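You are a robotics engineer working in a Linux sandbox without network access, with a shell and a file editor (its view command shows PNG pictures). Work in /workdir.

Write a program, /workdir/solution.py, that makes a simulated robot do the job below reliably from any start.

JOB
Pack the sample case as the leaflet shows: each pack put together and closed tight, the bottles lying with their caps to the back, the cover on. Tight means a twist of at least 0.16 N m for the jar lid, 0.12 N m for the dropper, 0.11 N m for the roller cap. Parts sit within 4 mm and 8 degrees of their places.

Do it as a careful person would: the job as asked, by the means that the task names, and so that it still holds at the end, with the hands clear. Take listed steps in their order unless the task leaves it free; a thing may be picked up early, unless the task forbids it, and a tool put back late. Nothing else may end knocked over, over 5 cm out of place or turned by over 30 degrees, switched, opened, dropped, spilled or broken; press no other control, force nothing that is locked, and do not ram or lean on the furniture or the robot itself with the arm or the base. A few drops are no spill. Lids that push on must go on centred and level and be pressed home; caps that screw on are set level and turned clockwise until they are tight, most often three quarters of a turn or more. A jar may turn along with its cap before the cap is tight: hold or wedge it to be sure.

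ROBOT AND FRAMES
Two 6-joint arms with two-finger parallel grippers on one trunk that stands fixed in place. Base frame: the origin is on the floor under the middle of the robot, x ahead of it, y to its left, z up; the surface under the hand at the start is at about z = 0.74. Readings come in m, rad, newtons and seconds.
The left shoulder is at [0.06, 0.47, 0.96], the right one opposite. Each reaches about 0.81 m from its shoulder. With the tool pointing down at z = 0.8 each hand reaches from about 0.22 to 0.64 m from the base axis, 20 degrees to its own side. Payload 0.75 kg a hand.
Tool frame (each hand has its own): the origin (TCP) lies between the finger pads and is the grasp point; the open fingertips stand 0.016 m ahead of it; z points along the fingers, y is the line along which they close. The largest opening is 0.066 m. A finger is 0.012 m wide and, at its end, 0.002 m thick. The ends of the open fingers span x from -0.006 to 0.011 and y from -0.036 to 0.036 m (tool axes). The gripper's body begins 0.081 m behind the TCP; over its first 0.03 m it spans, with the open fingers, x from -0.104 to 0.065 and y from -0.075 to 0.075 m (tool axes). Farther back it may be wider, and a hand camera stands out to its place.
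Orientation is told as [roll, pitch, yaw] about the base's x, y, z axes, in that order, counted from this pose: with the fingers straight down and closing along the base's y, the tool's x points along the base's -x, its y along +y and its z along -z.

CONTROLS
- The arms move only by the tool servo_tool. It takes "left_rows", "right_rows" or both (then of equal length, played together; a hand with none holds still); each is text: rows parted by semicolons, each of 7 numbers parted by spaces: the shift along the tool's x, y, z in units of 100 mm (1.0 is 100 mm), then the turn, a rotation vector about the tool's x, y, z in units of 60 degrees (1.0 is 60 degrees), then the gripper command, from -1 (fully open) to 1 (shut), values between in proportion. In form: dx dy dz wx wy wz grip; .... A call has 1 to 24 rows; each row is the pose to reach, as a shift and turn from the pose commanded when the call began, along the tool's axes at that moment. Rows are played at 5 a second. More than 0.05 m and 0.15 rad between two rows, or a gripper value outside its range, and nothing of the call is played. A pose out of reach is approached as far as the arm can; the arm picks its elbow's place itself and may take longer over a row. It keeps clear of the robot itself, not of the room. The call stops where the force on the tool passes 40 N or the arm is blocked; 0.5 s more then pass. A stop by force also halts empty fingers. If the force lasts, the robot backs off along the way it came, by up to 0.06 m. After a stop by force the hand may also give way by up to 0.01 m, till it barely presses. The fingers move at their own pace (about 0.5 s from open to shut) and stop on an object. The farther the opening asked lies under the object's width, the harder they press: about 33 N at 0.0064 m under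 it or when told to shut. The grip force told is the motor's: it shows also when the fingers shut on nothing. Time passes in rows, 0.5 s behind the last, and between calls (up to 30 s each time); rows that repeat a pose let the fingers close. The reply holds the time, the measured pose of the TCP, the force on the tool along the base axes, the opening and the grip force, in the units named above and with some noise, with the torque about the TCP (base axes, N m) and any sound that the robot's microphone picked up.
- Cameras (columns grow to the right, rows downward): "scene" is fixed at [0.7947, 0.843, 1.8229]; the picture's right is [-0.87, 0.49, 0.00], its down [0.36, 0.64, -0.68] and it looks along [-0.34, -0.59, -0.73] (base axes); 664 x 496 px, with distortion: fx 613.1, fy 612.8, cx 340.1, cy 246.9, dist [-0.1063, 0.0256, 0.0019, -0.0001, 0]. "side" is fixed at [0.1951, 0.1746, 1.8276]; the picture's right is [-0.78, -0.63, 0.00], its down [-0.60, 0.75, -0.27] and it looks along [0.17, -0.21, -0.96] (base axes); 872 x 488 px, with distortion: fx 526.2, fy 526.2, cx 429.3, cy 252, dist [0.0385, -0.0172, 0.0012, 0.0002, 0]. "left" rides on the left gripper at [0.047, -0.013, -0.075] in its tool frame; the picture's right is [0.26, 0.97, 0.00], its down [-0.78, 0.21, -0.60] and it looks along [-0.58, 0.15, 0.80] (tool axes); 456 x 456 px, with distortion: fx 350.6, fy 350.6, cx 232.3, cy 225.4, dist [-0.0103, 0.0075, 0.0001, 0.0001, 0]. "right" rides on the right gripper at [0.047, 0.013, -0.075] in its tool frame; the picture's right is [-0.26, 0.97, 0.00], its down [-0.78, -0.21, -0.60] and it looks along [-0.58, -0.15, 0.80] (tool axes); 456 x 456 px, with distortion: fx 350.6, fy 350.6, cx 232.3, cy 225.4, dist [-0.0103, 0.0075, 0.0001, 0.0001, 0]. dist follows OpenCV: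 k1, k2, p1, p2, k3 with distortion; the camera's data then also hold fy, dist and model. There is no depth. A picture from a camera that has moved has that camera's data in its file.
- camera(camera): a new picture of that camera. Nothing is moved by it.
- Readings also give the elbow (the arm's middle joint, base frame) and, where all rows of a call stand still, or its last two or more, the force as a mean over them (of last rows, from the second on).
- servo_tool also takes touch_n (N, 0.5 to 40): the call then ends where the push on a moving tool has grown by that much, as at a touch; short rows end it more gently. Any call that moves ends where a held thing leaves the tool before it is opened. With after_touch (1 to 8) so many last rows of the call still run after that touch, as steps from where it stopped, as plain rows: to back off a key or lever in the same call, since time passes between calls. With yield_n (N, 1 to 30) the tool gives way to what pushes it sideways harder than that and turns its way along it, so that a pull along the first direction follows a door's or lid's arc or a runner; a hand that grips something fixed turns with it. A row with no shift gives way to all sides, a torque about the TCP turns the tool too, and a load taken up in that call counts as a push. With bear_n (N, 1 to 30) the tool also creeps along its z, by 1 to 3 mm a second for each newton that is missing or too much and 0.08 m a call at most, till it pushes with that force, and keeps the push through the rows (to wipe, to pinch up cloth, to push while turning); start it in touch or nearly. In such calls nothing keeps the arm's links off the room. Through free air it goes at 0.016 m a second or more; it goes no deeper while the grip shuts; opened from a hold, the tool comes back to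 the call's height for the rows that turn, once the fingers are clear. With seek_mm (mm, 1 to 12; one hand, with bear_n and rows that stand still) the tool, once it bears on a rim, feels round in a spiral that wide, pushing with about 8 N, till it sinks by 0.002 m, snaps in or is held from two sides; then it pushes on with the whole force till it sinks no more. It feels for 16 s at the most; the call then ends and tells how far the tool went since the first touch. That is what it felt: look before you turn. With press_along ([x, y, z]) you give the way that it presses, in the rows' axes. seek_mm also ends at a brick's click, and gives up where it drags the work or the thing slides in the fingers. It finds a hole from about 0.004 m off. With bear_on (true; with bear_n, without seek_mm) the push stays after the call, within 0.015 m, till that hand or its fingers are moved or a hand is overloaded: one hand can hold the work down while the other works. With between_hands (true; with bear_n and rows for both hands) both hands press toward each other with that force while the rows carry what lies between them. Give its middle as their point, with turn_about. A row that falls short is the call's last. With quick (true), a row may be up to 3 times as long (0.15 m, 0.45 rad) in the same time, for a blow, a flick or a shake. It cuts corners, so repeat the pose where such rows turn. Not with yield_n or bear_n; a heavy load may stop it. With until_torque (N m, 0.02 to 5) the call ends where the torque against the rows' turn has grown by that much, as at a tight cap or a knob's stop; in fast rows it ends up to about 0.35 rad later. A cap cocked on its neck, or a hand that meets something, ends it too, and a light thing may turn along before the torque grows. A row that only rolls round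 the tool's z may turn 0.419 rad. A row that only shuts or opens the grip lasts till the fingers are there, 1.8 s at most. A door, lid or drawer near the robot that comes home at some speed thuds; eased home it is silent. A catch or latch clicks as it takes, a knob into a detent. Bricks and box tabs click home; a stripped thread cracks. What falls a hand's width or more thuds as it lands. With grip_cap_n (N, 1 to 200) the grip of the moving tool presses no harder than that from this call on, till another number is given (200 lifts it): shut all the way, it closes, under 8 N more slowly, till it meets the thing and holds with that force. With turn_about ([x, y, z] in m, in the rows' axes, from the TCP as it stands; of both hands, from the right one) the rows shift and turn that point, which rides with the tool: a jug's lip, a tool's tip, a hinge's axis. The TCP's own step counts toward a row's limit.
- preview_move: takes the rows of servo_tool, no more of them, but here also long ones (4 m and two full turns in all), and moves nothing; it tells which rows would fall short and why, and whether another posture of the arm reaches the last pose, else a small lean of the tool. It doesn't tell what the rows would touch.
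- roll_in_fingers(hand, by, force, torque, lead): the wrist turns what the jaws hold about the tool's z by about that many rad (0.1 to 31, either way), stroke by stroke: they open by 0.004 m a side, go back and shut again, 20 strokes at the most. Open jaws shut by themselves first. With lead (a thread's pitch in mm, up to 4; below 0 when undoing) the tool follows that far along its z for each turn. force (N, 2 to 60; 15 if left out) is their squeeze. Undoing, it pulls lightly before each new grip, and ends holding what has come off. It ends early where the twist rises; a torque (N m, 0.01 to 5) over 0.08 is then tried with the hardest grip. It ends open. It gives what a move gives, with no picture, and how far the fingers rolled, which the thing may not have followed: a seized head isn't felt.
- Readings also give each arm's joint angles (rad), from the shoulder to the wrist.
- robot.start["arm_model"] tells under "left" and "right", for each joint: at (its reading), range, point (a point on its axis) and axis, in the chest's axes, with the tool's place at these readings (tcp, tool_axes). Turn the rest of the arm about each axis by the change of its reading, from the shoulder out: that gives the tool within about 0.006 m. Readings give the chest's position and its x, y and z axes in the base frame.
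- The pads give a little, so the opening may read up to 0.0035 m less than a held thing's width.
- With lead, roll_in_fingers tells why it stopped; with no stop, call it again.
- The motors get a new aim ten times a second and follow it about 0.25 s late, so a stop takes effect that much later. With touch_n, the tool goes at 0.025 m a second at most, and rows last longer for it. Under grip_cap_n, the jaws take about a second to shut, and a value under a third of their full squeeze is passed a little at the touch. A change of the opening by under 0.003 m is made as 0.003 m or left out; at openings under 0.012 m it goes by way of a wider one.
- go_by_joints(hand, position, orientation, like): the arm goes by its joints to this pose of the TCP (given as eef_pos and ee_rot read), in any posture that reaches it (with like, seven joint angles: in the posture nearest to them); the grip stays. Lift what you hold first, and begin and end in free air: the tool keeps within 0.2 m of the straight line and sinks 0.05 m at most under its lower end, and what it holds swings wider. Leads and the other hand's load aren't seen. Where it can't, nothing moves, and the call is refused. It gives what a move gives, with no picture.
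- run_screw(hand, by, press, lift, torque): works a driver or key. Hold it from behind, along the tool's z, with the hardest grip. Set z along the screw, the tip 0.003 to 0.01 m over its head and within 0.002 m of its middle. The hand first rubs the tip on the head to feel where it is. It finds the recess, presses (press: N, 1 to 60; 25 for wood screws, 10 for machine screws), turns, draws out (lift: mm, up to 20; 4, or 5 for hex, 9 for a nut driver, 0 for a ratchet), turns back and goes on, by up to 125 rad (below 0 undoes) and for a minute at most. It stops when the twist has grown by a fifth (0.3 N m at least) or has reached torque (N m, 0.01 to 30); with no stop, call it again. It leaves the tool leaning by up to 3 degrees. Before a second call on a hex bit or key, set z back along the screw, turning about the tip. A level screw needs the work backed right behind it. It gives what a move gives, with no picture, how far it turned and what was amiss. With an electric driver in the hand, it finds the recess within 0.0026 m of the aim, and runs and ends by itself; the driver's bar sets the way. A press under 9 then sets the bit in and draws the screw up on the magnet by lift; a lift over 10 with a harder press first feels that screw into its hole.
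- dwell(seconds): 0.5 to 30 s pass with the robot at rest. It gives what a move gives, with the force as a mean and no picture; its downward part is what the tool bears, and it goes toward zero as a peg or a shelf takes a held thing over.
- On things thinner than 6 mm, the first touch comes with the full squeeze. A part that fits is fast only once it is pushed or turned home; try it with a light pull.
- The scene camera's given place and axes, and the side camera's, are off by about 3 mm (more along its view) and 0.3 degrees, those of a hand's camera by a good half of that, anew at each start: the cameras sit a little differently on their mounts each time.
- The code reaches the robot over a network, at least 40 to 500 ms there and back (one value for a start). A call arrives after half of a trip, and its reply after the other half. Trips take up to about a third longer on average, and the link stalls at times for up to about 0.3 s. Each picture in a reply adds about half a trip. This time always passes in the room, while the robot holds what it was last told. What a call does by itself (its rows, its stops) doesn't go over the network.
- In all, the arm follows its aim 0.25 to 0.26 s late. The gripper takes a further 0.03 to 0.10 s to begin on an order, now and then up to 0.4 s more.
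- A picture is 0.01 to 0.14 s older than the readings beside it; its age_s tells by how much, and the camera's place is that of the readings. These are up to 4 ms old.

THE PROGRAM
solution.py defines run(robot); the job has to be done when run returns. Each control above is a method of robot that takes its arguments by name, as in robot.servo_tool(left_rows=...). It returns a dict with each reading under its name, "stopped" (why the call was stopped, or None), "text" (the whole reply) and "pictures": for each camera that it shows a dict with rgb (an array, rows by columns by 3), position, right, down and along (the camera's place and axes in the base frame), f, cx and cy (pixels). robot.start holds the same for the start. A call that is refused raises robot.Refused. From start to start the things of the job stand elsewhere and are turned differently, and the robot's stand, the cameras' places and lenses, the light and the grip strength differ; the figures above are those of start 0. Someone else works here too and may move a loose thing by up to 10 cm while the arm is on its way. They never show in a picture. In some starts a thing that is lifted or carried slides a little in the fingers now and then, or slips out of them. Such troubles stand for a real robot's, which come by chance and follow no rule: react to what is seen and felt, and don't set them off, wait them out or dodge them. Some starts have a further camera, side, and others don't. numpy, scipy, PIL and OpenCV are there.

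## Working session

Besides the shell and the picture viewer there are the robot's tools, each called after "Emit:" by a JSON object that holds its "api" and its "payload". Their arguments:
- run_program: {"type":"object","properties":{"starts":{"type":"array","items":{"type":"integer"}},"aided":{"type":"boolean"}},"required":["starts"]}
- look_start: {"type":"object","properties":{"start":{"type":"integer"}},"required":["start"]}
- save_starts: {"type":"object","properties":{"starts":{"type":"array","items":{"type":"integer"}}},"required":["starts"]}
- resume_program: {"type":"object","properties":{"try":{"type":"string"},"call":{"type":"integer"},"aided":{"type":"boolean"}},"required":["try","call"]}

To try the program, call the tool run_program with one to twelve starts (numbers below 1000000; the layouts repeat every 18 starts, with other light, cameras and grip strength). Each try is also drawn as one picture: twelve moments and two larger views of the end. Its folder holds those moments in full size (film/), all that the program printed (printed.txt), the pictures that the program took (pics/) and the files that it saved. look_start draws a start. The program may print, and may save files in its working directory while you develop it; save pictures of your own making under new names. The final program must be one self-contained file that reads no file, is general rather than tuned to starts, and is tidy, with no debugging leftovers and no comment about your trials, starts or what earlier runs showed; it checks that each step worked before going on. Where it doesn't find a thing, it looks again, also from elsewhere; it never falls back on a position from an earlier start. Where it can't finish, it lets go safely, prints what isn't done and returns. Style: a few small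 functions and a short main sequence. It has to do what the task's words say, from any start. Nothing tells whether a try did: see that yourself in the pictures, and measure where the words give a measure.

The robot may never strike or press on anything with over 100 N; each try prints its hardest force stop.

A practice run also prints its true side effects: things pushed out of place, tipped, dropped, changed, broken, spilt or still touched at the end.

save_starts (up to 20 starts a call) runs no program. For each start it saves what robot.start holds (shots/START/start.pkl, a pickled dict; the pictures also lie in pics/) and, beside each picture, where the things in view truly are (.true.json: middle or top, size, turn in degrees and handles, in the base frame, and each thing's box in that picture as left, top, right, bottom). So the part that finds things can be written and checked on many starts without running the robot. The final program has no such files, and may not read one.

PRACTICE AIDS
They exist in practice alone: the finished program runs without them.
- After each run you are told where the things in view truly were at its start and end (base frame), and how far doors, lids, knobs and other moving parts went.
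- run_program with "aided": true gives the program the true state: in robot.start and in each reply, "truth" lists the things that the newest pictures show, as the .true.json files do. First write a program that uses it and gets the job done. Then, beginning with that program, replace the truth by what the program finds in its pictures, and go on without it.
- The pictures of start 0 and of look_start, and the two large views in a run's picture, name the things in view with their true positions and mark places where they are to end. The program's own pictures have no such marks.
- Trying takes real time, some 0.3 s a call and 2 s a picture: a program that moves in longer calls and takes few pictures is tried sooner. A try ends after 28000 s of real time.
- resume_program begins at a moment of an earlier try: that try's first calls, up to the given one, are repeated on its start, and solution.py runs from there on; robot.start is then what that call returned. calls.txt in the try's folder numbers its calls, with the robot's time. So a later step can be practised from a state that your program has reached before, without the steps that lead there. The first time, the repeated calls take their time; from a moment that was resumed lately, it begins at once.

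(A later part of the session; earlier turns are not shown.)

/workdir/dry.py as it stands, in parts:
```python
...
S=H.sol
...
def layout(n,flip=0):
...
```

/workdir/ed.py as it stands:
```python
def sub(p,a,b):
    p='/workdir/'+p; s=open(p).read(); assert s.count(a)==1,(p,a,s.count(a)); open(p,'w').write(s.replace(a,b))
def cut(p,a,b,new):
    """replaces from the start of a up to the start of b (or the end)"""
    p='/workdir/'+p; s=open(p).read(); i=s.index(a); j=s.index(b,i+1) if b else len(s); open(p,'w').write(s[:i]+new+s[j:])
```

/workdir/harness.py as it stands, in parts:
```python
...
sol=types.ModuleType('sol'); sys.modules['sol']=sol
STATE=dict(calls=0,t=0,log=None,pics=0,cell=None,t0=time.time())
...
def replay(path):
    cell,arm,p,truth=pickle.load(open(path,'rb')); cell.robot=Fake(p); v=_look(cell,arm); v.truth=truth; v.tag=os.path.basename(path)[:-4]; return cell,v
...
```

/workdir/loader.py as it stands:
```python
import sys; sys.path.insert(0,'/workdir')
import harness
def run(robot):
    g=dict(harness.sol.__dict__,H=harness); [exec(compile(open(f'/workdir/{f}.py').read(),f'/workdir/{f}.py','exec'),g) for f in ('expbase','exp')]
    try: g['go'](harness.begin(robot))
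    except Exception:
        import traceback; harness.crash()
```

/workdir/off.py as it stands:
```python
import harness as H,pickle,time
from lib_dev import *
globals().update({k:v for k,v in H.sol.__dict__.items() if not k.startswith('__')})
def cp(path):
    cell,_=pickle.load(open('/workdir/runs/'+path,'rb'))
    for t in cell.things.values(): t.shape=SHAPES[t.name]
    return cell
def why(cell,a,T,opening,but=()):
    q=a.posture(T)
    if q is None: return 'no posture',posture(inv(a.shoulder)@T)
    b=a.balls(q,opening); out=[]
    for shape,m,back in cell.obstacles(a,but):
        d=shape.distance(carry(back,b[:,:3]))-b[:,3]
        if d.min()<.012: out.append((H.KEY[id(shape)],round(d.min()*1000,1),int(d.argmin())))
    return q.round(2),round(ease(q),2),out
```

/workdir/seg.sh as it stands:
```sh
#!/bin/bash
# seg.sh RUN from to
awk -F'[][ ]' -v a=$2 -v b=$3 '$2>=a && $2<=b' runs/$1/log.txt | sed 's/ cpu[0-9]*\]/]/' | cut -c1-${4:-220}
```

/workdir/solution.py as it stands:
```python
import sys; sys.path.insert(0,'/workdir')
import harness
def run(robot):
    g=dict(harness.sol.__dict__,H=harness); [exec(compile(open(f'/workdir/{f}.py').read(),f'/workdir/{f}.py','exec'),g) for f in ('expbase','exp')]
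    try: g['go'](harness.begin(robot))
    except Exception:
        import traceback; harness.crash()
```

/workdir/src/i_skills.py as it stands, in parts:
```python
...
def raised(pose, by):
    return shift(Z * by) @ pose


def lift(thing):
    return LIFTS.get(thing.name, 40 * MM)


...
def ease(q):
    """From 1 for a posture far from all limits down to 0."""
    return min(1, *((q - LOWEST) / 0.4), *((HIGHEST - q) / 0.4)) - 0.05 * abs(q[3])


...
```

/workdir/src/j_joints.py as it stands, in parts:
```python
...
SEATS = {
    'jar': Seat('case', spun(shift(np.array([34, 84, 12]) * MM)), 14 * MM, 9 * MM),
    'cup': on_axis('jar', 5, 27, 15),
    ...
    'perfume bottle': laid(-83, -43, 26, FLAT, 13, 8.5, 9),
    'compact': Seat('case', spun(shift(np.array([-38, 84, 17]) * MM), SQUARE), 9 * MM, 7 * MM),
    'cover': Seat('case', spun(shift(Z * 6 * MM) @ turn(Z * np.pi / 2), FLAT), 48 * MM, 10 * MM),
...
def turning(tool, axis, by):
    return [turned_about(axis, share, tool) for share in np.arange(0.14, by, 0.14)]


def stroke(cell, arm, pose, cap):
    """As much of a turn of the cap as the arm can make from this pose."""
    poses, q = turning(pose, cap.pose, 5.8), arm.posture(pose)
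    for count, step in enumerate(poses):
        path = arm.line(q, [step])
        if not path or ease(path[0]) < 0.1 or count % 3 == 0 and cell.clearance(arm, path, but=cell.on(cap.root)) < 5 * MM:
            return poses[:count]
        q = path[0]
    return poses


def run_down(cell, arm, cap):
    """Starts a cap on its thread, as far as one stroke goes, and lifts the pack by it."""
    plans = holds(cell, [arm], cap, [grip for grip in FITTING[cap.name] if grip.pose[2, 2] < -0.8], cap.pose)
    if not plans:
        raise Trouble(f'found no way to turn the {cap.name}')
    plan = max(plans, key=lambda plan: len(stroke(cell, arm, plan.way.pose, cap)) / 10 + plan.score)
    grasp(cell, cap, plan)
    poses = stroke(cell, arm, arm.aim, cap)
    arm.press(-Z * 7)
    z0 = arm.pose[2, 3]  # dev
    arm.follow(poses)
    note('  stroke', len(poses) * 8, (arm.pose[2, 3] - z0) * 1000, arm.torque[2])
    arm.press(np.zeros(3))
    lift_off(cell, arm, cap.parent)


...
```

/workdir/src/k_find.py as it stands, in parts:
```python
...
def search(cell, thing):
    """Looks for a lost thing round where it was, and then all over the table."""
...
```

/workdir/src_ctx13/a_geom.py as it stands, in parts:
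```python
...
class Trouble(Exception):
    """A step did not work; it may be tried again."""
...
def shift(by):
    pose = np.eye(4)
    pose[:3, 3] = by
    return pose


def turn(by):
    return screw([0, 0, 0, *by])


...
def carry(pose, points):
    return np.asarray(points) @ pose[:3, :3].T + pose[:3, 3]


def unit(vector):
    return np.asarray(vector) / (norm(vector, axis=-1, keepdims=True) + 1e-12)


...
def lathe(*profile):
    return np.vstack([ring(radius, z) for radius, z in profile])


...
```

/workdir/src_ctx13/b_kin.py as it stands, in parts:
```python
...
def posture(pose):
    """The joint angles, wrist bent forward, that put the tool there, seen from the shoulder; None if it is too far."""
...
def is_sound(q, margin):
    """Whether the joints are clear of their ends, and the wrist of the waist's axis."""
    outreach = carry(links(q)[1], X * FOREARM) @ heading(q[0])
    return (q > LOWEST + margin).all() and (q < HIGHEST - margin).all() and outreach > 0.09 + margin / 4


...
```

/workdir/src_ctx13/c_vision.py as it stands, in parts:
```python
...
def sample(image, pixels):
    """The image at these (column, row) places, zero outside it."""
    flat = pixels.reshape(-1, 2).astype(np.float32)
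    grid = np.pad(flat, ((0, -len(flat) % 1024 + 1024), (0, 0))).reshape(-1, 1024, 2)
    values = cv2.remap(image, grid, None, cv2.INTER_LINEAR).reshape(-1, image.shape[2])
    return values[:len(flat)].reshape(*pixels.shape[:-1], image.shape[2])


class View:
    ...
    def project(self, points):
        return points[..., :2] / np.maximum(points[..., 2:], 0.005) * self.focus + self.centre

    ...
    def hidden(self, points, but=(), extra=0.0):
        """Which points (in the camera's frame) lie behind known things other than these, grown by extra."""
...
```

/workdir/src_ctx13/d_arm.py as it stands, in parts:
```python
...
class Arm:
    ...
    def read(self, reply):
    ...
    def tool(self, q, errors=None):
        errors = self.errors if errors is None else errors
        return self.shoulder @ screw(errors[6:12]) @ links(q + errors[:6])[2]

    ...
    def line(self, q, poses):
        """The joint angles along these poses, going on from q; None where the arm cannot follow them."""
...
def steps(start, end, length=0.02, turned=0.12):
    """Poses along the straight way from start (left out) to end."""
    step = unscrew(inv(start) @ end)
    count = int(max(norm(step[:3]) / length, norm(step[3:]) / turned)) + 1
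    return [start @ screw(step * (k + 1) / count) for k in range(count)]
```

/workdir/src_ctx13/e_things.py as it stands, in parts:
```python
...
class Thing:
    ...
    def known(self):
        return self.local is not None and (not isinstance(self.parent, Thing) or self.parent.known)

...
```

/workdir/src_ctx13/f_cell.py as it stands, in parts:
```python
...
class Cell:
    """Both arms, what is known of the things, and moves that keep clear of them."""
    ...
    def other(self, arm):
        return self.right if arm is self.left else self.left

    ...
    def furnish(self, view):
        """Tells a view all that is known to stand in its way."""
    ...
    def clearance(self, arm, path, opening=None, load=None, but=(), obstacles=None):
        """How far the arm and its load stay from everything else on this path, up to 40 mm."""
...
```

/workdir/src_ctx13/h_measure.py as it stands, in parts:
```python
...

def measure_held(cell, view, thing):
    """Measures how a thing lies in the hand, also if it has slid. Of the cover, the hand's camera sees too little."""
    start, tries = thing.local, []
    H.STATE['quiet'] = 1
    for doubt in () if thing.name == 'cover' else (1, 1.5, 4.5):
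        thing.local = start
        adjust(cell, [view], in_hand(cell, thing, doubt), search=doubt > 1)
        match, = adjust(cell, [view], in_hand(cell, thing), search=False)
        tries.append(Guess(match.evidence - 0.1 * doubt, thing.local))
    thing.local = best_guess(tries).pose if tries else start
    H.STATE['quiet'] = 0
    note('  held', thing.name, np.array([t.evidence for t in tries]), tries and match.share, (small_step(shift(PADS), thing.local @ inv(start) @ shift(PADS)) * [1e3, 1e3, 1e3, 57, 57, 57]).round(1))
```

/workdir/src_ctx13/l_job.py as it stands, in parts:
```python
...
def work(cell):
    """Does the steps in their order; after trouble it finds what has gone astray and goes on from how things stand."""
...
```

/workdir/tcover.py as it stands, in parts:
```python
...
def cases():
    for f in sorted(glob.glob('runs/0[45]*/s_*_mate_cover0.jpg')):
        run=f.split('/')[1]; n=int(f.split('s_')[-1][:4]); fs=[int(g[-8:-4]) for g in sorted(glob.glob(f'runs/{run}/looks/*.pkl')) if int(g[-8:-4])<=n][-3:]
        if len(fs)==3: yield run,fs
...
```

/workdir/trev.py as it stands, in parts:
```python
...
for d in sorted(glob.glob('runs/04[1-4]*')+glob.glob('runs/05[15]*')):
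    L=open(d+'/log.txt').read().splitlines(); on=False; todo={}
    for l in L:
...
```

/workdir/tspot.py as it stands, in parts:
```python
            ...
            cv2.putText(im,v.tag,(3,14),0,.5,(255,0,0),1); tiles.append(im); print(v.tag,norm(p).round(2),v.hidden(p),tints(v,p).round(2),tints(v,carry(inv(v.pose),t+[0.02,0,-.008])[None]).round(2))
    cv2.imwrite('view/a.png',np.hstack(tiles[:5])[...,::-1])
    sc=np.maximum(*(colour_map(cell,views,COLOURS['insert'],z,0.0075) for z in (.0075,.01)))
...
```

```bash
cd /workdir; cat > tflip.py <<'EOF'
import harness as H,glob,pickle,sys,numpy as np,re,cv2
import sol
from sol import *
H.STATE['quiet']=1; sol.note=lambda *a:None
rows=[];tiles=[]
for d in sorted(glob.glob('runs/0[45]*')):
    try: log=open(d+'/log.txt').read()
    except: continue
    calls=sorted({int(m.group(1)) for m in re.finditer(r'^\W*(\d+).*held insert',log,re.M)})
    fs=sorted(glob.glob(d+'/looks/*.pkl')); ns=np.array([int(f[-8:-4]) for f in fs])
    if not len(ns): continue
    for n in calls:
        f=fs[np.argmin(abs(ns-n))]
        try: cell,v=H.replay(f)
        except Exception as e: continue
        t=cell['insert']
        if t.parent is not v.arm: continue
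        measure_held(cell,v,t); cell.furnish(v)
        seen=t.seen(v); c=-unit(seen[:3,3])@seen[:3,2]
        disc=carry(seen,lathe((1,17),(2,17),(3,17),(4,17))*MM); hid=v.hidden(disc,[t]).mean()
        b=sample(v.rgb,v.project(disc)).mean(1)
        rows.append((d[5:],f[-8:-4],round(c,2),round(hid,2),round(b.std()/b.mean(),3),round(b.mean())))
        im=cv2.resize(cv2.getRectSubPix(v.rgb,(100,100),tuple(map(float,v.project(carry(seen,Z*12*MM)[None])[0]))),None,fx=1.5,fy=1.5,interpolation=cv2.INTER_CUBIC)
        cv2.putText(im,f'{d[-3:]} {rows[-1][2]:.2f} {rows[-1][4]:.2f}',(1,12),0,.42,(255,0,0),1); tiles.append((rows[-1][4],im))
print(len(rows)); 
for r in sorted(rows,key=lambda r:r[4])[:22]: print(r)
tiles=[t for _,t in sorted(tiles,key=lambda t:t[0])][:40]; tiles+=[0*tiles[0]]*(-len(tiles)%8)
cv2.imwrite('view/a.png',np.vstack([np.hstack(tiles[k:k+8]) for k in range(0,len(tiles),8)])[...,::-1])
EOF
head -c 600 runs/055_start131/log.txt; grep "held insert" runs/055_start131/log.txt | cut -c1-120; time python3 tflip.py
```

```text
[6 9s cpu2]   adjust ('board', [-1.9, -1.4, 0.0, -0.0, -0.0, -0.0], 0.73) [427]
[6 9s cpu4]   adjust ('case', [0.9, 1.1, -0.0, -0.0, 0.0, -0.1], 0.7) [461]
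[6 9s cpu5]   adjust ('leaflet', [-1.6, 0.9, -0.0, -0.0, 0.0, -0.3], 0.42) [281]
[33 62s cpu10] calibrated left [2.6, 9.0, -9.8, 0.8, 35.8, 33.5, 4.8, -4.1, 0.7, -2.3, -2.2, 1.2, -1.3, 2.1, -1.9, 0.4, 1.1, 1.3] [1.1, 2.3, 0.8, 1.5, 0.4, 0.9, 0.8, 0.7, 0.5] [503.55, -32.49]
[62 127s cpu15] calibrated right [-7.7, 0.0, -4.6, 56.8, 20.2, 16.4, 8.3, -8.4, 1.2, 2.7, 4.1, -3.4, 0.2, -1.4, -0.3, 1.0, -0.1, 1.1] [1.5, 2.3, 1.2, 1.5, 1.5, 1.3, 1.5, [811 1393s cpu222]   held insert [3.41, 3.95, 3.8] 0.548 [0.1, -0.5, -2.5, 0.3, 1.5, 0.2]
[816 1402s cpu222]   held insert [3.86, 3.82, 3.52] 0.518 [1.4, -0.2, 0.4, 0.1, 0.7, 0.2]
[851 1454s cpu226]   held insert [2.22, 2.33, 2.54] 0.426 [-3.2, 0.5, 4.0, -0.4, -6.2, -0.4]
[907 1541s cpu234]   held insert [0.48, 0.56, 0.91] 0.249 [-4.8, -0.3, 4.6, 0.3, 9.4, 0.4]
[911 1548s cpu234]   held insert [0.74, 0.95, 0.42] 0.189 [1.1, -0.2, 0.4, 0.0, -0.5, -0.2]
[917 1553s cpu234]   held insert [1.02, 0.73, 0.44] 0.202 [0.6, -0.3, -0.1, 0.4, -1.8, 0.2]
[1006 1670s cpu243]   held insert [2.09, 2.07, 4.77] 0.878 [0.7, -0.0, 1.5, 0.1, -23.7, 0.0]
[1010 1675s cpu243]   held insert [3.41, 3.2, 2.24] 0.436 [-0.3, 0.6, 1.2, -0.1, -1.2, 0.1]
[1016 1680s cpu244]   held insert [3.51, 3.41, 2.82] 0.587 [0.1, -0.3, -0.4, 0.3, -0.9, 0.0]
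104
('055_start131', '1010', np.float64(0.99), np.float64(0.0), np.float64(0.034), 194)
('055_start131', '1016', np.float64(0.99), np.float64(0.0), np.float64(0.034), 171)
('055_start131', '1006', np.float64(0.99), np.float64(0.0), np.float64(0.042), 183)
('042_start4', '0724', np.float64(-0.3), np.float64(0.0), np.float64(0.108), 111)
('055_start132', '0827', np.float64(-0.35), np.float64(0.0), np.float64(0.135), 53)
('042_start4', '0728', np.float64(-0.35), np.float64(0.0), np.float64(0.139), 75)
('051_start35', '0897', np.float64(-0.39), np.float64(0.0), np.float64(0.176), 57)
('055_start132', '0824', np.float64(-0.29), np.float64(0.0), np.float64(0.195), 71)
('051_start35', '0902', np.float64(-0.4), np.float64(0.0), np.float64(0.227), 71)
('055_start131', '0911', np.float64(0.87), np.float64(0.0), np.float64(0.404), 131)
('055_start131', '0917', np.float64(0.86), np.float64(0.0), np.float64(0.404), 124)
('042_start4', '0758', np.float64(0.83), np.float64(0.0), np.float64(0.444), 126)
('055_start141', '1299', np.float64(0.85), np.float64(0.0), np.float64(0.458), 112)
('055_start127', '0783', np.float64(0.73), np.float64(0.0), np.float64(0.464), 79)
('055_start141', '1294', np.float64(0.85), np.float64(0.0), np.float64(0.464), 115)
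('051_start32', '0852', np.float64(0.88), np.float64(0.0), np.float64(0.469), 115)
('055_start133', '0874', np.float64(0.79), np.float64(0.0), np.float64(0.477), 85)
('042_start10', '0795', np.float64(0.87), np.float64(0.0), np.float64(0.484), 107)
('055_start132', '0853', np.float64(0.9), np.float64(0.0), np.float64(0.484), 125)
('051_start32', '0846', np.float64(0.88), np.float64(0.0), np.float64(0.486), 113)
('055_start132', '0858', np.float64(0.9), np.float64(0.0), np.float64(0.486), 125)
('042_start10', '0789', np.float64(0.87), np.float64(0.0), np.float64(0.488), 107)
real	0m13.300s
user	0m12.584s
sys	0m0.337s
```

View /workdir/view/a.png

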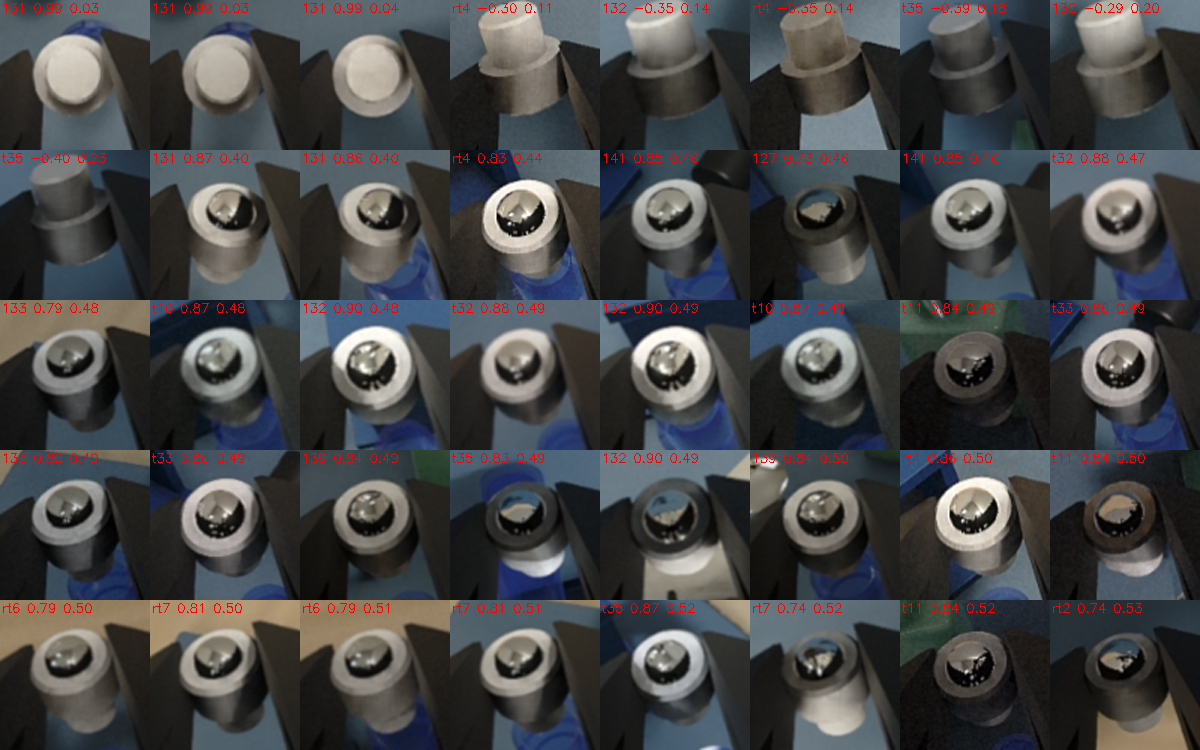

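```bash
cd /workdir; python3 - <<'EOF'
from ed import *
sub('src/h_measure.py','''def measure_held(cell, view, thing):''','''def shows_stem(view, insert):
    """Whether the end of the insert that faces the camera is plain, though its mirroring ball should be there."""
    seen = insert.seen(view)
    disc = carry(seen, lathe((1, 17), (2.5, 17), (4, 17)) * MM)
    shades = sample(view.rgb, view.project(disc)).mean(1)
    facing = unit(seen[:3, 3]) @ seen[:3, 2] < -0.5 and not view.hidden(disc, [insert]).any()
    return facing and shades.std() < 0.15 * shades.mean()


def measure_held(cell, view, thing):''')
s=open('src/h_measure.py').read().rstrip('\n')+'''
    if thing.name == 'insert' and shows_stem(view, thing):
        thing.local = thing.local @ shift(Z * 24 * MM) @ turn(X * np.pi)
        raise Trouble('the insert is held upside down')
'''
open('src/h_measure.py','w').write(s)
cut('src/j_joints.py','def stroke(','def run_down(','''def stroke(cell, arm, pose, cap):
    """As much of a turn of the cap as the arm can make from this pose and still lift the pack afterwards."""
    poses, q, most = turning(pose, cap.pose, 5.8), arm.posture(pose), 0
    for count, step in enumerate(poses):
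        path = arm.line(q, [step])
        if not path or ease(path[0]) < 0.1 or count % 3 == 0 and cell.clearance(arm, path, but=cell.on(cap.root)) < 5 * MM:
            break
        q = path[0]
        if arm.line(q, steps(step, raised(step, lift(cap.parent) + 5 * MM))):
            most = count + 1
    return poses[:most]


''')
EOF
(python3 dry.py 0 1 2 3 4 5 6 7 8 > dry_a.txt 2>&1 &) ; (python3 dry.py 9 10 11 12 13 14 15 16 17 > dry_b.txt 2>&1 &); ./seg.sh 055_start135 1120 1175 170 | head -60
```

```text
[1124 1924s]     lowered [2.4, -1.0, -2.2, -4.5] [-1.66, -1.19, -4.52] tips 32.136 over 7.768
[1131 1931s]     lowered [-2.9, -1.9, -4.3] [-1.11, -4.32, -7.55] tips 31.95 over 7.55
[1138 1937s]     lowered [1.9, -0.8, -3.8] [-0.71, -3.59, -6.88] tips 31.414 over 6.882
[1148 1957s]   adjust ('case', [0.9, -1.0, -0.0, -0.0, -0.0, 0.0], 0.46) [336, 4, 0, 0, 127, 14, 41, 0, 0, 0, 0, 0, 222, 0, 0, 0, 111, 43, 12, 12, 0, 0, 0, 0]
[1148 1957s]   adjust ('case', [-0.0, 0.1, -0.1, -0.1, -0.1, -0.2], 0.5) [331, 0, 0, 0, 126, 18, 47, 0, 0, 0, 0, 0]
[1148 1957s]   adjust ('case', [0.1, 0.4, 0.1, -0.2, -0.1, 0.1], 0.53) [222, 0, 0, 0, 110, 42, 12, 13, 0, 0, 0, 0]
[1148 1957s]   adjust ('compact', [-1.1, 1.9, -0.0, -0.0, -0.2, 0.3], 0.28) [184, 165]
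[1148 1957s]   adjust ('compact', [-0.7, 1.7, 0.0, 0.0, 0.1, -1.4], 0.33) [176, 169]
[1148 1957s]   adjust ('compact', [2.0, 2.2, 0.1, 0.0, 0.1, 3.1], 0.31) [184, 164]
[1148 1957s]   adjust ('compact', [3.0, 1.9, -0.1, 0.3, -0.0, 1.4], 0.45) [191, 171]
[1148 1957s]   adjust ('compact', [0.5, 1.5, 0.1, 0.1, 0.0, 0.5], 0.35) [189, 170]
[1148 1957s]   adjust ('compact', [1.1, -0.4, 0.2, 0.1, 0.4, -0.3], 0.55) [190, 169]
[1148 1957s]   adjust ('compact', [-2.0, 0.6, 0.1, -1.9, -0.2, 0.1], 0.37) [187, 173]
[1148 1957s]   adjust ('compact', [1.2, 3.6, 0.0, -0.1, 0.3, -1.6], 0.36) [172, 170]
[1148 1957s]   adjust ('compact', [0.1, 2.1, 0.0, 0.2, -0.0, 0.1], 0.22) [187, 166]
[1148 1957s] seated? compact 3.455 7.213
[1148 1957s]     true? compact d=[1.3, -6.0, -0.7] tilt 11/12 yaw -88/-89
[1148 1957s] TROUBLE the compact does not seem to be in its seat
[1150 1960s] == put_in_compact
[1154 1970s]   adjust ('hanger', [0.1, -0.1, 0.0, 0.0, 0.0, -0.3], 0.58) [165]
[1158 1977s]   adjust ('case', [-0.7, -0.1, 0.0, -0.0, -0.0, -0.1], 0.59) [425, 11, 0, 0, 97, 50, 37, 28, 0, 21, 6, 7]
[1158 1977s]   adjust ('compact', [-0.4, 0.4, -0.0, 0.0, 0.1, -0.2], 0.71) [139]
[1161 1982s]   adjust ('cover', [-0.4, -0.6, -0.0, -0.0, 0.0, -0.1], 0.42) [177]
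[1161 1982s] grasp compact left 1.904 [-0.94, 0.7, -0.3, 0.24, 1.24, 2.08]
[1165 1992s]   adjust ('compact', [-0.7, 0.2, 0.0, 0.0, 0.5, -0.8], 0.56) [188]
[1165 1992s]     true? compact d=[0.6, -5.7, -0.7] tilt 11/12 yaw -87/-89
[1169 1997s]   closed on compact 45.1 [-0.18, 0.5, 1.14]
[1172 1999s]   held compact [5.85, 5.97, 5.69] 0.513 [0.6, -0.4, -0.1, 0.3, 1.1, -0.2]
[1175 2002s]   held compact [6.73, 6.7, 6.33] 0.557 [-0.3, -0.1, -0.2, 0.0, -0.5, 0.4]
```

```bash
cd /workdir; ./seg.sh 055_start135 1085 1124 170 | head -40; echo; ./seg.sh 055_start136 545 680 150 | grep -v adjust | head -50; echo;  ./seg.sh 055_start141 1330 1400 150 | grep -v adjust | head -30
```

```text
[1086 1857s]   adjust ('case', [0.8, -0.6, 0.0, 0.0, -0.0, 1.0], 0.4) [370, 0, 0, 0, 23, 9, 49, 36, 0, 37, 248, 0, 0, 0, 0, 57, 19, 47, 0, 46]
[1086 1857s]   adjust ('case', [0.7, 1.6, -0.0, -0.1, 0.2, -0.9], 0.31) [370, 0, 0, 0, 21, 10, 46, 36, 0, 36]
[1086 1857s]   adjust ('case', [0.7, 0.9, -0.4, -0.1, -0.1, -0.5], 0.44) [231, 0, 0, 0, 0, 51, 14, 42, 0, 37]
[1086 1857s]   adjust ('perfume bottle', [-0.3, -1.1, 0.0, 0.2, 0.0, -0.5], 0.53) [99, 27, 101, 20]
[1086 1857s]   adjust ('perfume bottle', [-3.0, -1.8, -0.1, 0.2, 0.5, -2.3], 0.18) [107, 34, 103, 22]
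[1086 1857s]   adjust ('perfume bottle', [-2.8, -0.7, 0.0, 0.0, 0.1, 0.1], 0.24) [110, 40, 101, 30]
[1086 1857s]   adjust ('perfume bottle', [2.1, -0.4, 0.0, -0.6, -0.6, -2.1], 0.11) [102, 47, 107, 28]
[1086 1857s]   adjust ('perfume bottle', [1.0, -1.6, 0.2, 0.4, -1.0, 0.0], 0.22) [94, 19, 103, 16]
[1086 1857s]   adjust ('perfume bottle', [-1.9, -2.3, 0.0, -0.0, -0.6, -3.4], 0.22) [95, 38, 128, 26]
[1086 1857s]   adjust ('perfume bottle', [-0.5, 2.2, -0.0, -0.2, 0.1, -4.3], 0.2) [94, 27, 100, 21]
[1086 1857s]   adjust ('perfume bottle', [-1.3, 0.3, -0.0, -0.2, -0.7, -1.9], 0.21) [126, 41, 107, 22]
[1086 1857s]   adjust ('perfume bottle', [-0.6, -2.6, 0.1, 0.3, -0.1, 2.1], 0.21) [113, 29, 109, 18]
[1086 1857s] seated? perfume bottle 6.796 1.994
[1086 1857s]     true? perfume bottle d=[1.9, -5.7, -0.1] tilt 90/90 yaw 1/-90
[1086 1857s] == put_in_compact
[1089 1863s]   adjust ('compact', [0.0, -0.3, 0.0, 0.0, 0.0, -0.2], 0.83) [159]
[1092 1868s]   adjust ('hanger', [0.3, -0.0, 0.0, 0.0, -0.0, -0.1], 0.54) [95]
[1096 1876s]   adjust ('case', [-0.3, 0.0, -0.0, 0.0, -0.0, -0.9], 0.45) [395, 0, 0, 0, 114, 67, 60, 31, 0, 30, 70, 1]
[1096 1876s] grasp compact right 1.285 [0.11, 0.37, 0.51, 0.15, 1.17, 0.19]
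[1100 1884s]   adjust ('compact', [-0.2, -0.4, 0.0, -0.0, 0.0, -0.2], 0.64) [210]
[1100 1884s]     true? compact d=[-0.8, -5.4, 0.1] tilt 0/0
[1104 1889s]   closed on compact 45.1 [0.79, -0.99, 1.13]
[1107 1892s]   held compact [8.27, 8.24, 6.39] 0.6 [0.4, 0.5, -0.7, 0.1, -0.8, -0.2]
[1112 1901s]   held compact [7.78, 7.63, 7.33] 0.671 [1.2, 0.3, 0.5, -0.0, -0.3, 0.1]
[1119 1918s]   adjust ('compact', [0.2, 0.2, 0.5, -0.0, 0.0, 0.0], 0.49) ('case', [0.0, 1.4, 0.6, -0.0, 0.0, -0.5], 0.59) [119, 134, 334, 10, 0, 0, 78, 4, 23, 11, 0, 18, 
[1119 1918s]   adjust ('compact', [-0.0, 0.1, 0.2, -0.0, -0.2, -0.0], 0.49) ('case', [-0.2, 0.0, 0.2, -0.0, 0.0, -0.1], 0.57) [118, 136, 332, 1, 0, 0, 74, 4, 23, 11, 0, 1
[1119 1918s]     true? compact d=[1.2, -5.1, -0.5] tilt 0/1 case d=[0.2, -4.3, 0.9] tilt 0/0
[1119 1918s]   adjust ('compact', [-0.2, -0.2, -0.6, -0.1, 0.3, -0.0], 0.57) ('case', [-0.2, 0.0, 0.6, -0.0, -0.0, -0.0], 0.52) [185, 119, 128, 111, 0, 0, 0, 38, 48, 0, 1
[1119 1918s]   adjust ('compact', [0.0, -0.0, -0.0, -0.1, 0.0, -0.0], 0.56) ('case', [-0.2, 0.0, 0.2, -0.0, -0.0, -0.1], 0.53) [186, 119, 131, 110, 0, 0, 0, 38, 46, 0, 13
[1119 1918s]     true? compact d=[1.0, -5.5, 0.1] tilt 1/1 case d=[-0.2, -4.2, 1.6] tilt 0/0
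[1124 1924s]     lowered [2.4, -1.0, -2.2, -4.5] [-1.66, -1.19, -4.52] tips 32.136 over 7.768

[555 1068s]   closed on jar 50.7 [0.29, -1.12, -0.1]
[569 1080s]   felt [0.09, 0.03, 0.05, 0.03, 0.03, 0.05, 0.02, 0.06, 0.07, 0.14, 0.24, 0.25, 0.23, 0.52] 53.3 51.1
[570 1082s]   said servo_tool ["right hand out of reach, approached as far as the arm can: row 1 (row 1: the arm can't take that pose from this postur
[571 1083s] == put_in_jar
[576 1097s]   held jar [2.3, 2.4, 2.11] 0.267 [-2.2, 0.0, -2.4, -0.4, -3.6, 0.2]
[583 1112s]     true? jar d=[4.5, -5.5, -1.1] tilt 1/1 case d=[2.4, -6.7, -0.2] tilt 0/0
[583 1112s]     true? jar d=[4.3, -6.3, -0.9] tilt 2/1 case d=[2.4, -7.0, -0.4] tilt 0/0
[591 1122s]     lowered [0.6, 0.5, -2.6, -1.3, -1.9] [-0.22, -1.97, -2.7] tips 37.888 over 2.696
[602 1140s] seated? jar 9.14 2.895
[602 1140s]     true? jar d=[4.9, -7.7, 0.0] tilt 0/0
[602 1140s] == put_in_dropper
[612 1159s] stand_ready dropper bottle 0
[612 1159s] relocate dropper bottle 1.056 [0.41, -0.39, 0.75]
[612 1159s] grasp dropper bottle right 1.006 [-0.28, 0.46, 0.28, 0.3, 0.93, -2.09]
[615 1165s]     true? dropper bottle d=[-5.3, -5.8, 0.1] tilt 90/90 yaw -89/-179
[619 1170s]   closed on dropper bottle 31.1 [-0.16, -0.12, 1.5]
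[622 1172s]   held dropper bottle [1.26, 4.44, 3.9] 0.439 [-2.0, 0.4, -0.4, 0.3, -1.0, 1.1]
[622 1172s] TROUBLE found no way to set the dropper bottle down
[625 1176s] == put_in_dropper
[628 1180s]   held dropper bottle [5.24, 5.12, 4.73] 0.504 [-0.2, 0.0, -1.2, -0.1, 1.3, 0.0]
[634 1186s]     lowered [1.5, -1.2] [0.43, 0.89, -3.87] tips 4.377 over 3.868
[650 1207s] stand_ready dropper bottle 0
[650 1207s] relocate dropper bottle 1.696 [0.45, -0.27, 0.75]
[650 1207s] grasp dropper bottle right 1.646 [0.3, 0.59, 0.09, 0.47, 1.2, -2.35]
[653 1213s]     true? dropper bottle d=[-1.2, -5.2, 0.2] tilt 90/90 yaw -44/-133
[657 1217s]   closed on dropper bottle 31.1 [-0.37, 0.3, 0.48]
[658 1219s]   said servo_tool ['stopped in row 3 (right hand): the held thing left the tool; the commanded pose is now the measured one'] [[0.223, -0.
[658 1219s] TROUBLE the dropper bottle slipped out of the right hand

[1341 2363s] stand_ready roller bottle 1.909
[1341 2363s] relocate roller cap 1.653 [0.38, -0.31, 0.76]
[1341 2363s] grasp roller cap right 1.603 [0.27, 0.51, 0.16, 0.38, 0.87, 1.5]
[1345 2376s]     true? roller cap d=[-5.8, -3.0, 0.1] tilt 90/90 yaw 94/-86
[1349 2381s]   closed on roller cap 19.0 [-1.4, -0.82, 0.03]
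[1352 2383s]   held roller cap [3.48, 3.57, 3.3] 0.524 [0.9, 0.5, -3.2, 0.0, 1.3, 0.3]
[1352 2383s] TROUBLE found no way to set the roller cap down
[1355 2387s] == put_in_roller_cap
[1355 2387s] stand_ready roller bottle 1.909
[1355 2387s] meeting 7999 0.0 None None
[1355 2387s] meeting 1375 1.43 [1.17, 0.65, 0.25, -2.26, 1.48, -1.04] [-0.93, 0.53, -0.66, -0.03, 1.31, -2.54]
[1360 2431s]   held roller cap [3.42, 3.5, 2.91] 0.486 [-0.3, 0.7, 2.5, 0.5, -2.9, -0.5]
[1367 2442s]   closed on roller cap 19.0 [0.27, 1.56, 0.02]
[1371 2446s]   held roller cap [2.78, 2.74, 2.37] 0.421 [-1.0, -0.7, 0.6, 0.9, 0.1, 0.2]
[1371 2446s] meeting 7999 0.0 None None
[1379 2503s]   held roller cap [3.19, 3.06, 2.02] 0.389 [0.3, 1.0, -0.8, 0.3, 0.7, -0.5]
[1383 2507s]     lowered [-0.1, 0.3] [-0.27, 0.2, -2.94] tips 9.219 over 2.944
[1386 2510s] grasp roller cap right 1.776 [0.96, 0.78, -0.39, 0.13, 1.02, 2.58]
[1391 2525s]     true? roller cap d=[-5.9, -3.0, 0.2] tilt 0/0
[1395 2530s]   closed on roller cap 19.4 [-0.36, -2.75, 0.06]
[1398 2532s]   held roller cap [3.62, 3.58, 3.28] 0.537 [0.6, 0.6, -1.3, 0.2, 0.9, -0.3]
```

```bash
cd /workdir; python3 - <<'EOF'
import glob,re,collections
acc=collections.defaultdict(list);rej=collections.defaultdict(list)
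for f in sorted(glob.glob('runs/05*/log.txt')+glob.glob('runs/04[89]*/log.txt')):
    step=None;seq=[];on=False
    def flush():
        global seq
        if seq and step:
            k=3 if step in('roller_bottle','perfume_bottle') else 1
            s=seq[k-1::k]
            if s: acc[step].append(s[-1]); rej[step]+=s[:-1]
        seq=[]
    for l in open(f):
        m=re.search(r'== (\w+)',l)
        if m: flush(); step=m.group(1)[7:] if m.group(1).startswith('put_in') else None; on=False
        if 'true?' in l and re.search(r'd=.*d=',l): on=True
        if 'grasp' in l or 'TROUBLE' in l: flush(); on=False
        m=re.search(r'lowered.*over (\S+)',l)
        if m and on: seq.append(round(float(m.group(1)),1))
    flush()
for k in acc: print(k,'ACC',sorted(acc[k]),'\n    REJ',sorted(rej[k]))
EOF
```

```text
dropper_bottle ACC [0.7, 4.0, 4.1, 4.3, 4.4, 4.5, 4.8, 5.0, 5.2, 5.3, 5.6, 5.6, 5.7, 6.0, 6.2, 6.3, 8.6, 9.3] 
    REJ []
perfume_bottle ACC [1.8, 3.4, 3.5, 3.6, 4.6, 4.9, 5.7, 5.7, 6.1, 6.2, 6.3, 6.3, 6.7, 7.3, 8.1, 8.3, 8.5, 9.2] 
    REJ [9.4, 9.6, 9.6, 9.7, 9.7, 9.8, 9.8, 9.8, 15.9, 16.6]
cover ACC [-1.2, -0.6, -0.4, -0.3, -0.1, -0.0, -0.0, 0.3, 0.5, 0.7, 0.9, 0.9, 1.0, 1.1, 1.5, 1.6, 1.9, 14.8, 20.5] 
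    REJ [14.2, 14.5, 14.8, 15.0, 15.2, 15.3, 15.3, 15.4, 15.8, 19.3, 19.3, 19.3, 19.9, 19.9, 19.9, 20.0, 20.1, 20.1, 20.2, 23.4]
jar ACC [0.7, 1.4, 1.4, 1.5, 1.5, 1.5, 1.5, 1.6, 1.7, 1.9, 1.9, 2.0, 2.1, 2.1, 2.2, 2.2, 2.3, 2.3, 2.3, 2.3, 2.4, 2.4, 2.5, 2.5, 2.5, 2.6, 2.7, 2.7, 2.7, 2.8, 2.8, 2.8, 2.9, 3.0, 3.0] 
    REJ [9.3, 9.8, 11.2, 11.7, 11.9, 12.0, 12.3, 12.6, 12.7, 12.8, 13.0, 13.4, 14.3, 14.3, 22.6]
cup ACC [5.7, 6.4, 6.6, 6.7, 6.8, 6.8, 6.9, 6.9, 7.1, 7.5, 7.6, 7.7, 7.9, 8.0, 13.1, 13.9, 14.8] 
    REJ []
liner ACC [4.0, 4.4, 4.6, 4.6, 4.6, 5.3, 5.3, 5.4, 5.8, 5.8, 6.0, 6.1, 6.6, 6.8, 7.0, 7.0, 7.9] 
    REJ []
lid ACC [1.5, 1.9, 1.9, 2.0, 2.1, 2.1, 2.2, 2.2, 2.3, 2.3, 2.3, 2.3, 2.7, 2.7, 5.7, 5.8, 5.9] 
    REJ [6.6, 6.8, 7.7, 8.0, 8.7, 9.0, 9.6, 9.8, 10.4, 10.9]
dropper ACC [4.3, 4.5, 4.8, 4.9, 5.1, 5.1, 5.2, 5.2, 5.2, 5.4, 5.4, 5.5, 5.6, 5.8, 5.9, 6.0, 7.3, 13.5] 
    REJ [12.6, 12.9, 13.1, 13.3, 13.4, 13.4, 13.4, 13.6, 13.6, 13.7, 13.7, 13.8, 14.0, 14.2, 14.3, 14.3, 14.3, 14.4, 14.5, 14.6, 22.5, 22.5, 23.7]
insert ACC [1.3, 1.4, 2.5, 2.8, 2.8, 3.4, 3.5, 3.5, 3.7, 3.9, 4.1, 4.1, 4.3, 4.3, 4.3, 4.3, 4.7, 4.9, 9.6] 
    REJ [5.1, 5.2, 5.3, 5.4, 5.4, 5.5, 5.5, 6.2, 6.8, 8.7, 9.0, 9.3, 9.5, 9.5, 9.7, 9.8, 9.8, 10.5]
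roller_cap ACC [1.5, 1.6, 1.7, 2.0, 2.0, 2.2, 2.2, 2.3, 2.3, 2.4, 2.5, 2.7, 2.7, 2.7, 3.0, 3.2, 21.4, 21.5, 21.7, 21.8, 22.0, 22.0, 22.2, 22.2] 
    REJ [8.9, 9.1, 9.1, 9.4, 16.8, 17.2, 17.2, 17.3, 17.4, 17.5, 21.4, 21.4, 21.5, 21.5, 21.5, 21.5, 21.5, 21.5, 21.6, 21.6, 21.6, 21.6, 21.6, 21.6, 21.6, 21.6, 21.6, 21.6, 21.6, 21.7, 21.7, 21.7, 21.7, 21.7, 21.7, 21.7, 21.8, 21.8, 21.8, 21.8, 21.8, 21.8, 21.8, 21.8, 21.8, 21.8, 21.8, 21.9, 21.9, 21.9, 21.9, 21.9, 21.9, 21.9, 21.9, 21.9, 21.9, 21.9, 21.9, 21.9, 21.9, 21.9, 21.9, 22.0, 22.0, 22.0, 22.0, 22.0, 22.0, 22.0, 22.0, 22.0, 22.0, 22.0, 22.0, 22.0, 22.1, 22.1, 22.1, 22.1, 22.1, 22.1, 22.1, 22.1, 22.1, 22.1, 22.2, 22.3, 22.3, 22.3]
roller_bottle ACC [2.4, 2.4, 2.7, 2.8, 3.2, 3.3, 3.7, 4.2, 4.3, 4.5, 4.6, 4.7, 4.8, 4.9, 5.3, 5.5] 
    REJ []
perfume_cap ACC [0.1, 0.8, 0.8, 0.9, 1.0, 1.2, 1.3, 1.4, 1.5, 1.6, 1.8, 1.8, 1.9, 2.5, 2.7, 3.2] 
    REJ []
compact ACC [1.3, 1.3, 1.4, 1.4, 1.6, 1.7, 1.8, 2.0, 2.0, 2.1, 2.2, 2.4, 2.8, 2.8, 2.9, 3.2, 6.9] 
    REJ [7.5, 7.5, 7.8, 8.3, 8.3, 8.5, 8.5, 8.5, 8.9, 9.1, 9.5, 10.3, 11.7, 11.8]
```

```bash
cd /workdir; python3 - <<'EOF'
from ed import *
sub('src/j_joints.py',"SQUARE), 9 * MM, 7 * MM)","SQUARE), 9 * MM, 5.5 * MM)")
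sub('src/j_joints.py',"* MM)), 14 * MM, 9 * MM)","* MM)), 14 * MM, 7 * MM)")
EOF
sleep 200; cat dry_a.txt dry_b.txt | cut -c1-200
```

```text
Traceback (most recent call last):
  File "/workdir/dry.py", line 42, in <module>
    try: S.work(cell)
         ~~~~~~^^^^^^
  File "/workdir/src/l_job.py", line 162, in work
    action(cell, cell[name])
    ~~~~~~^^^^^^^^^^^^^^^^^^
  File "/workdir/src/l_job.py", line 69, in put_in
    fetch(cell, [cell.right] if 'bottle' in base.name else cell.arms, thing, seats(cell, seat), cell.on(base.root))
    ~~~~~^^^^^^^^^^^^^^^^^^^^^^^^^^^^^^^^^^^^^^^^^^^^^^^^^^^^^^^^^^^^^^^^^^^^^^^^^^^^^^^^^^^^^^^^^^^^^^^^^^^^^^^^^^
  File "/workdir/src/l_job.py", line 56, in fetch
    if not (regrip(cell, thing, goals, but, score_from) if held else take()):
                                                                     ~~~~^^
  File "/workdir/src/l_job.py", line 49, in take
    lift_off(cell, plan.arm, thing)
    ~~~~~~~~^^^^^^^^^^^^^^^^^^^^^^^
  File "/workdir/src/i_skills.py", line 243, in lift_off
    measure_held(cell, cell.look(arm), thing)
    ~~~~~~~~~~~~^^^^^^^^^^^^^^^^^^^^^^^^^^^^^
  File "/workdir/src/h_measure.py", line 122, in measure_held
    if thing.name == 'insert' and shows_stem(view, thing):
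                                  ~~~~~~~~~~^^^^^^^^^^^^^
  File "/workdir/src/h_measure.py", line 103, in shows_stem
    seen = insert.seen(view)
  File "/workdir/src/e_things.py", line 80, in seen
    moved = view.hands[self.root][0] @ inv(self.root.pose) if self.root in view.hands else np.eye(4)
                                                                           ^^^^^^^^^^
AttributeError: 'NoneType' object has no attribute 'hands'
Traceback (most recent call last):
  File "/workdir/dry.py", line 42, in <module>
    try: S.work(cell)
         ~~~~~~^^^^^^
  File "/workdir/src/l_job.py", line 162, in work
    action(cell, cell[name])
    ~~~~~~^^^^^^^^^^^^^^^^^^
  File "/workdir/src/l_job.py", line 69, in put_in
    fetch(cell, [cell.right] if 'bottle' in base.name else cell.arms, thing, seats(cell, seat), cell.on(base.root))
    ~~~~~^^^^^^^^^^^^^^^^^^^^^^^^^^^^^^^^^^^^^^^^^^^^^^^^^^^^^^^^^^^^^^^^^^^^^^^^^^^^^^^^^^^^^^^^^^^^^^^^^^^^^^^^^^
  File "/workdir/src/l_job.py", line 56, in fetch
    if not (regrip(cell, thing, goals, but, score_from) if held else take()):
                                                                     ~~~~^^
  File "/workdir/src/l_job.py", line 49, in take
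    lift_off(cell, plan.arm, thing)
    ~~~~~~~~^^^^^^^^^^^^^^^^^^^^^^^
  File "/workdir/src/i_skills.py", line 243, in lift_off
    measure_held(cell, cell.look(arm), thing)
    ~~~~~~~~~~~~^^^^^^^^^^^^^^^^^^^^^^^^^^^^^
  File "/workdir/src/h_measure.py", line 122, in measure_held
    if thing.name == 'insert' and shows_stem(view, thing):
                                  ~~~~~~~~~~^^^^^^^^^^^^^
  File "/workdir/src/h_measure.py", line 103, in shows_stem
    seen = insert.seen(view)
  File "/workdir/src/e_things.py", line 80, in seen
    moved = view.hands[self.root][0] @ inv(self.root.pose) if self.root in view.hands else np.eye(4)
                                                                           ^^^^^^^^^^
AttributeError: 'NoneType' object has no attribute 'hands'
```

```bash
cd /workdir; cat dry.py; grep -n "S\.[a-z_]* *=" fuzz.py | cut -c1-160
```

```text
"""dev: runs the planning of the whole job with a perfect make-believe robot"""
from off import *
S=H.sol
class Rob:
    Refused=KeyError
    def __init__(s,n): s.start=start(n)
def call(cell,control,**k): H.STATE['calls']+=1; cell.heard+='snap'; return {'stopped':None}
def play(arm,path,**o):
    arm.goal=arm.q=path[-1]; H.STATE['calls']+=1+len(path)//24; H.STATE['t']+=len(path)/5+1; arm.cell.heard+='snap'
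    if arm.grip>arm.opening-.002 or not arm.holding: arm.opening=arm.grip; arm.holding=False
S.Arm.play=play; S.Cell.call=call
def look(cell,arm=None): H.STATE['calls']+=2; H.STATE['pics']+=1
S.Cell.look=look; S.adjust=lambda cell,views,*f,**k:[Match(.7,100)]*len(f); H.show=lambda *a,**k:None
S.review=S.watch=S.check_seat=lambda *a:None
def close_on(arm,thing,grip):
    S.creep_to(arm,thing.pose@grip.pose,arm.aim[:3,2]); arm.grip=0; arm.opening=grip.width; arm.holding=True; return True
S.close_on=close_on
def twist_tight(arm,giver,axis,twist): arm.follow(S.turning(arm.aim,axis,3)); return True
S.twist_tight=twist_tight
def layout(n,flip=0):
    cell=Cell(Rob(n)); T={H.NAMES.get(k,k):v for k,v in truth(n).items()}
    for name in cell.things:
        if name=='leaflet': continue
        if name not in T: print('  not in truth',name); continue
        t=dict(T[name])
        if name=='perfume bottle' and t['tilt']<45: t['yaw']+=90
        if name in('perfume bottle','dropper bottle','perfume cap') and t['tilt']>45: t['yaw']-=90
        if n==12 and name=='perfume bottle': t['yaw']=0
        elif flip and t['tilt']>45: t['yaw']+=180
        cell[name].put(H.true_pose(t,name))
    cell['dropper'].put(cell['hanger'].pose@HANGING,cell['hanger'])
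    f=[f for f in glob.glob('/workdir/runs/03[89]_start*/leaflet.npy') if int(f.split('start')[1].split('/')[0])%18==n]
    cell['leaflet'].put(np.load(f[0]))
    for a in cell.arms: a.q=a.goal=a.home
    return cell
if __name__=='__main__':
    import sys,io
    verbose='-v' in sys.argv
    for n in [int(a) for a in sys.argv[1:] if a.isdigit()]:
        for flip in (0,1) if '-f' in sys.argv else (0,):
            log=io.StringIO(); H.STATE.update(log=None if verbose else log,calls=0,t=0,pics=0); cell=layout(n,flip); t0=time.time(); res='OK'
            try: S.work(cell)
            except Trouble as e: res=f'FAIL {steps_left(cell)[0][1]}: {e}'
            L=log.getvalue().splitlines()
            print(n,flip,res,'calls',H.STATE['calls'],'cpu',round(time.time()-t0),'reloc',[' '.join(l.split('relocate ')[1].split('[')[0].split()) for l in L if 'relocate' in l],'low',[' '.join(l.split('grasp ')[1].split('[')[0].split()) for l in L if 'grasp' in l and float(l.rsplit('[',1)[0].split()[-1])<1.0],'meet',sum('meeting' in l for l in L),list(dict.fromkeys(l.split('TROUBLE')[1] for l in L if 'TROUBLE' in l)),flush=True)
36:    cell,k,text=m; S.JOB=ALL[:k+1+(ALL[k][0] is screw_tight and k==4)]; S.print=lambda *a:None
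```

```bash
cd /workdir; sed -i 's/^S.review=S.watch=S.check_seat=lambda \*a:None/S.review=S.watch=S.check_seat=S.shows_stem=lambda *a:None/' dry.py; python3 dry.py 0 1 2 3 4 5 6 7 8 > dry_a.txt 2>&1 & cd /workdir; python3 dry.py 9 10 11 12 13 14 15 16 17 > dry_b.txt 2>&1; wait; cat dry_a.txt dry_b.txt | sed 's/reloc.*low/low/' | cut -c1-200; python3 build.py
```

```text
0 0 OK calls 542 cpu 33 low [] meet 5 []
1 0 OK calls 574 cpu 34 low ['perfume bottle right 0.797'] meet 5 []
Setback: found no free way.
2 0 OK calls 653 cpu 42 low [] meet 5 [' found no free way']
3 0 OK calls 547 cpu 28 low ['insert right 0.77'] meet 5 []
4 0 OK calls 583 cpu 29 low [] meet 5 []
5 0 OK calls 607 cpu 29 low [] meet 5 []
6 0 OK calls 531 cpu 27 low ['insert right 0.873'] meet 5 []
7 0 OK calls 557 cpu 29 low ['insert right 0.888'] meet 5 []
8 0 OK calls 557 cpu 30 low [] meet 5 []
9 0 OK calls 561 cpu 37 low [] meet 5 []
10 0 OK calls 552 cpu 28 low [] meet 5 []
11 0 OK calls 584 cpu 34 low [] meet 5 []
Setback: found no free way.
12 0 OK calls 641 cpu 34 low [] meet 5 [' found no free way']
13 0 OK calls 527 cpu 31 low [] meet 5 []
14 0 OK calls 539 cpu 24 low [] meet 5 []
15 0 OK calls 536 cpu 30 low [] meet 5 []
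16 0 OK calls 534 cpu 27 low [] meet 5 []
17 0 OK calls 577 cpu 41 low [] meet 5 []
used once: ['__getitem__']
2280 lines; over 130: 0 longest 130
```

```bash
cd /workdir; python3 - <<'EOF' 2>&1 | tail -30
import dry,io
from dry import *
log=io.StringIO(); H.STATE.update(log=log,calls=0,t=0,pics=0); cell=layout(2)
orig=S.Cell.travel
def travel(self,arm,goal,*a,**k):
    try: return orig(self,arm,goal,*a,**k)
    except Trouble as e:
        import traceback
        print([f.name for f in traceback.extract_stack()[-6:]])
        for nm,q in (('start',arm.goal),('goal',goal)):
            print(nm,arm.name,q.round(2),arm.tool(q)[:3,3].round(3),arm.tool(q)[:3,2].round(2),arm.opening,S.is_sound(q,-.04))
            print('  ',[(t.name,round(1e3*self.clearance(arm,[q],obstacles=[(t.shape,S.carry(t.pose,t.shape.middle),S.inv(t.pose))],but=[self.other(arm)]),1)) for t in self.known() if self.clearance(arm,[q],obstacles=[(t.shape,S.carry(t.pose,t.shape.middle),S.inv(t.pose))],but=[self.other(arm)])<.03], self.clearance(arm,[q]))
        raise
S.Cell.travel=travel
S.work(cell)
L=log.getvalue().splitlines(); k=[i for i,l in enumerate(L) if 'TROUBLE' in l][0]; print('\n'.join(l[:150] for l in L[k-8:k+4]))
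EOF
```

```text
['fetch', 'take', 'relocate', 'grasp', 'approach', 'travel']
start right [ 1.02  0.43  0.67 -1.8   0.66 -0.6 ] [ 0.376 -0.184  0.81 ] [ 0.76  0.09 -0.64] 0.027800000000000002 True
   [('roller bottle', np.float64(11.7)), ('insert', np.float64(13.5)), ('perfume bottle', np.float64(11.5))] 0.011676293992551079
goal right [ 0.28  0.93 -0.64  0.25  1.39  1.13] [ 0.571 -0.276  0.813] [-0.16  0.2  -0.97] 0.027800000000000002 True
   [('roller cap', np.float64(29.4))] 0.029415004279134828
Setback: found no free way.
[339 524s cpu18] relocate roller cap 0.3 None
[339 524s cpu18] relocate roller bottle 1.655 [0.41, -0.18, 0.75]
[339 524s cpu18] grasp roller bottle right 1.605 [0.03, 0.5, 0.46, 1.61, 0.64, 0.85]
[350 540s cpu18]   held roller bottle [5.9, 5.85, 5.55] 0.7 [0.0, 0.0, 0.0, -0.0, 0.0, 0.0]
[357 556s cpu19]   held roller bottle [5.9, 5.85, 5.55] 0.7 [0.0, 0.0, 0.0, -0.0, 0.0, 0.0]
[360 560s cpu19]     lowered [0.0, 0.0] [0.0, 0.0, 0.0] tips 21.856 over 0.0
[363 564s cpu19] relocate roller cap 1.517 [0.33, -0.09, 0.76]
[363 564s cpu19] grasp roller cap right 1.467 [0.28, 0.93, -0.64, 0.25, 1.39, 1.13]
[363 564s cpu23] TROUBLE found no free way
[367 567s cpu23] stand_ready roller bottle 1.917
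[367 567s cpu23] relocate roller cap 1.517 [0.4, -0.09, 0.76]
[367 567s cpu23] grasp roller cap right 1.467 [0.28, 0.93, -0.64, 0.25, 1.39, 1.13]
```

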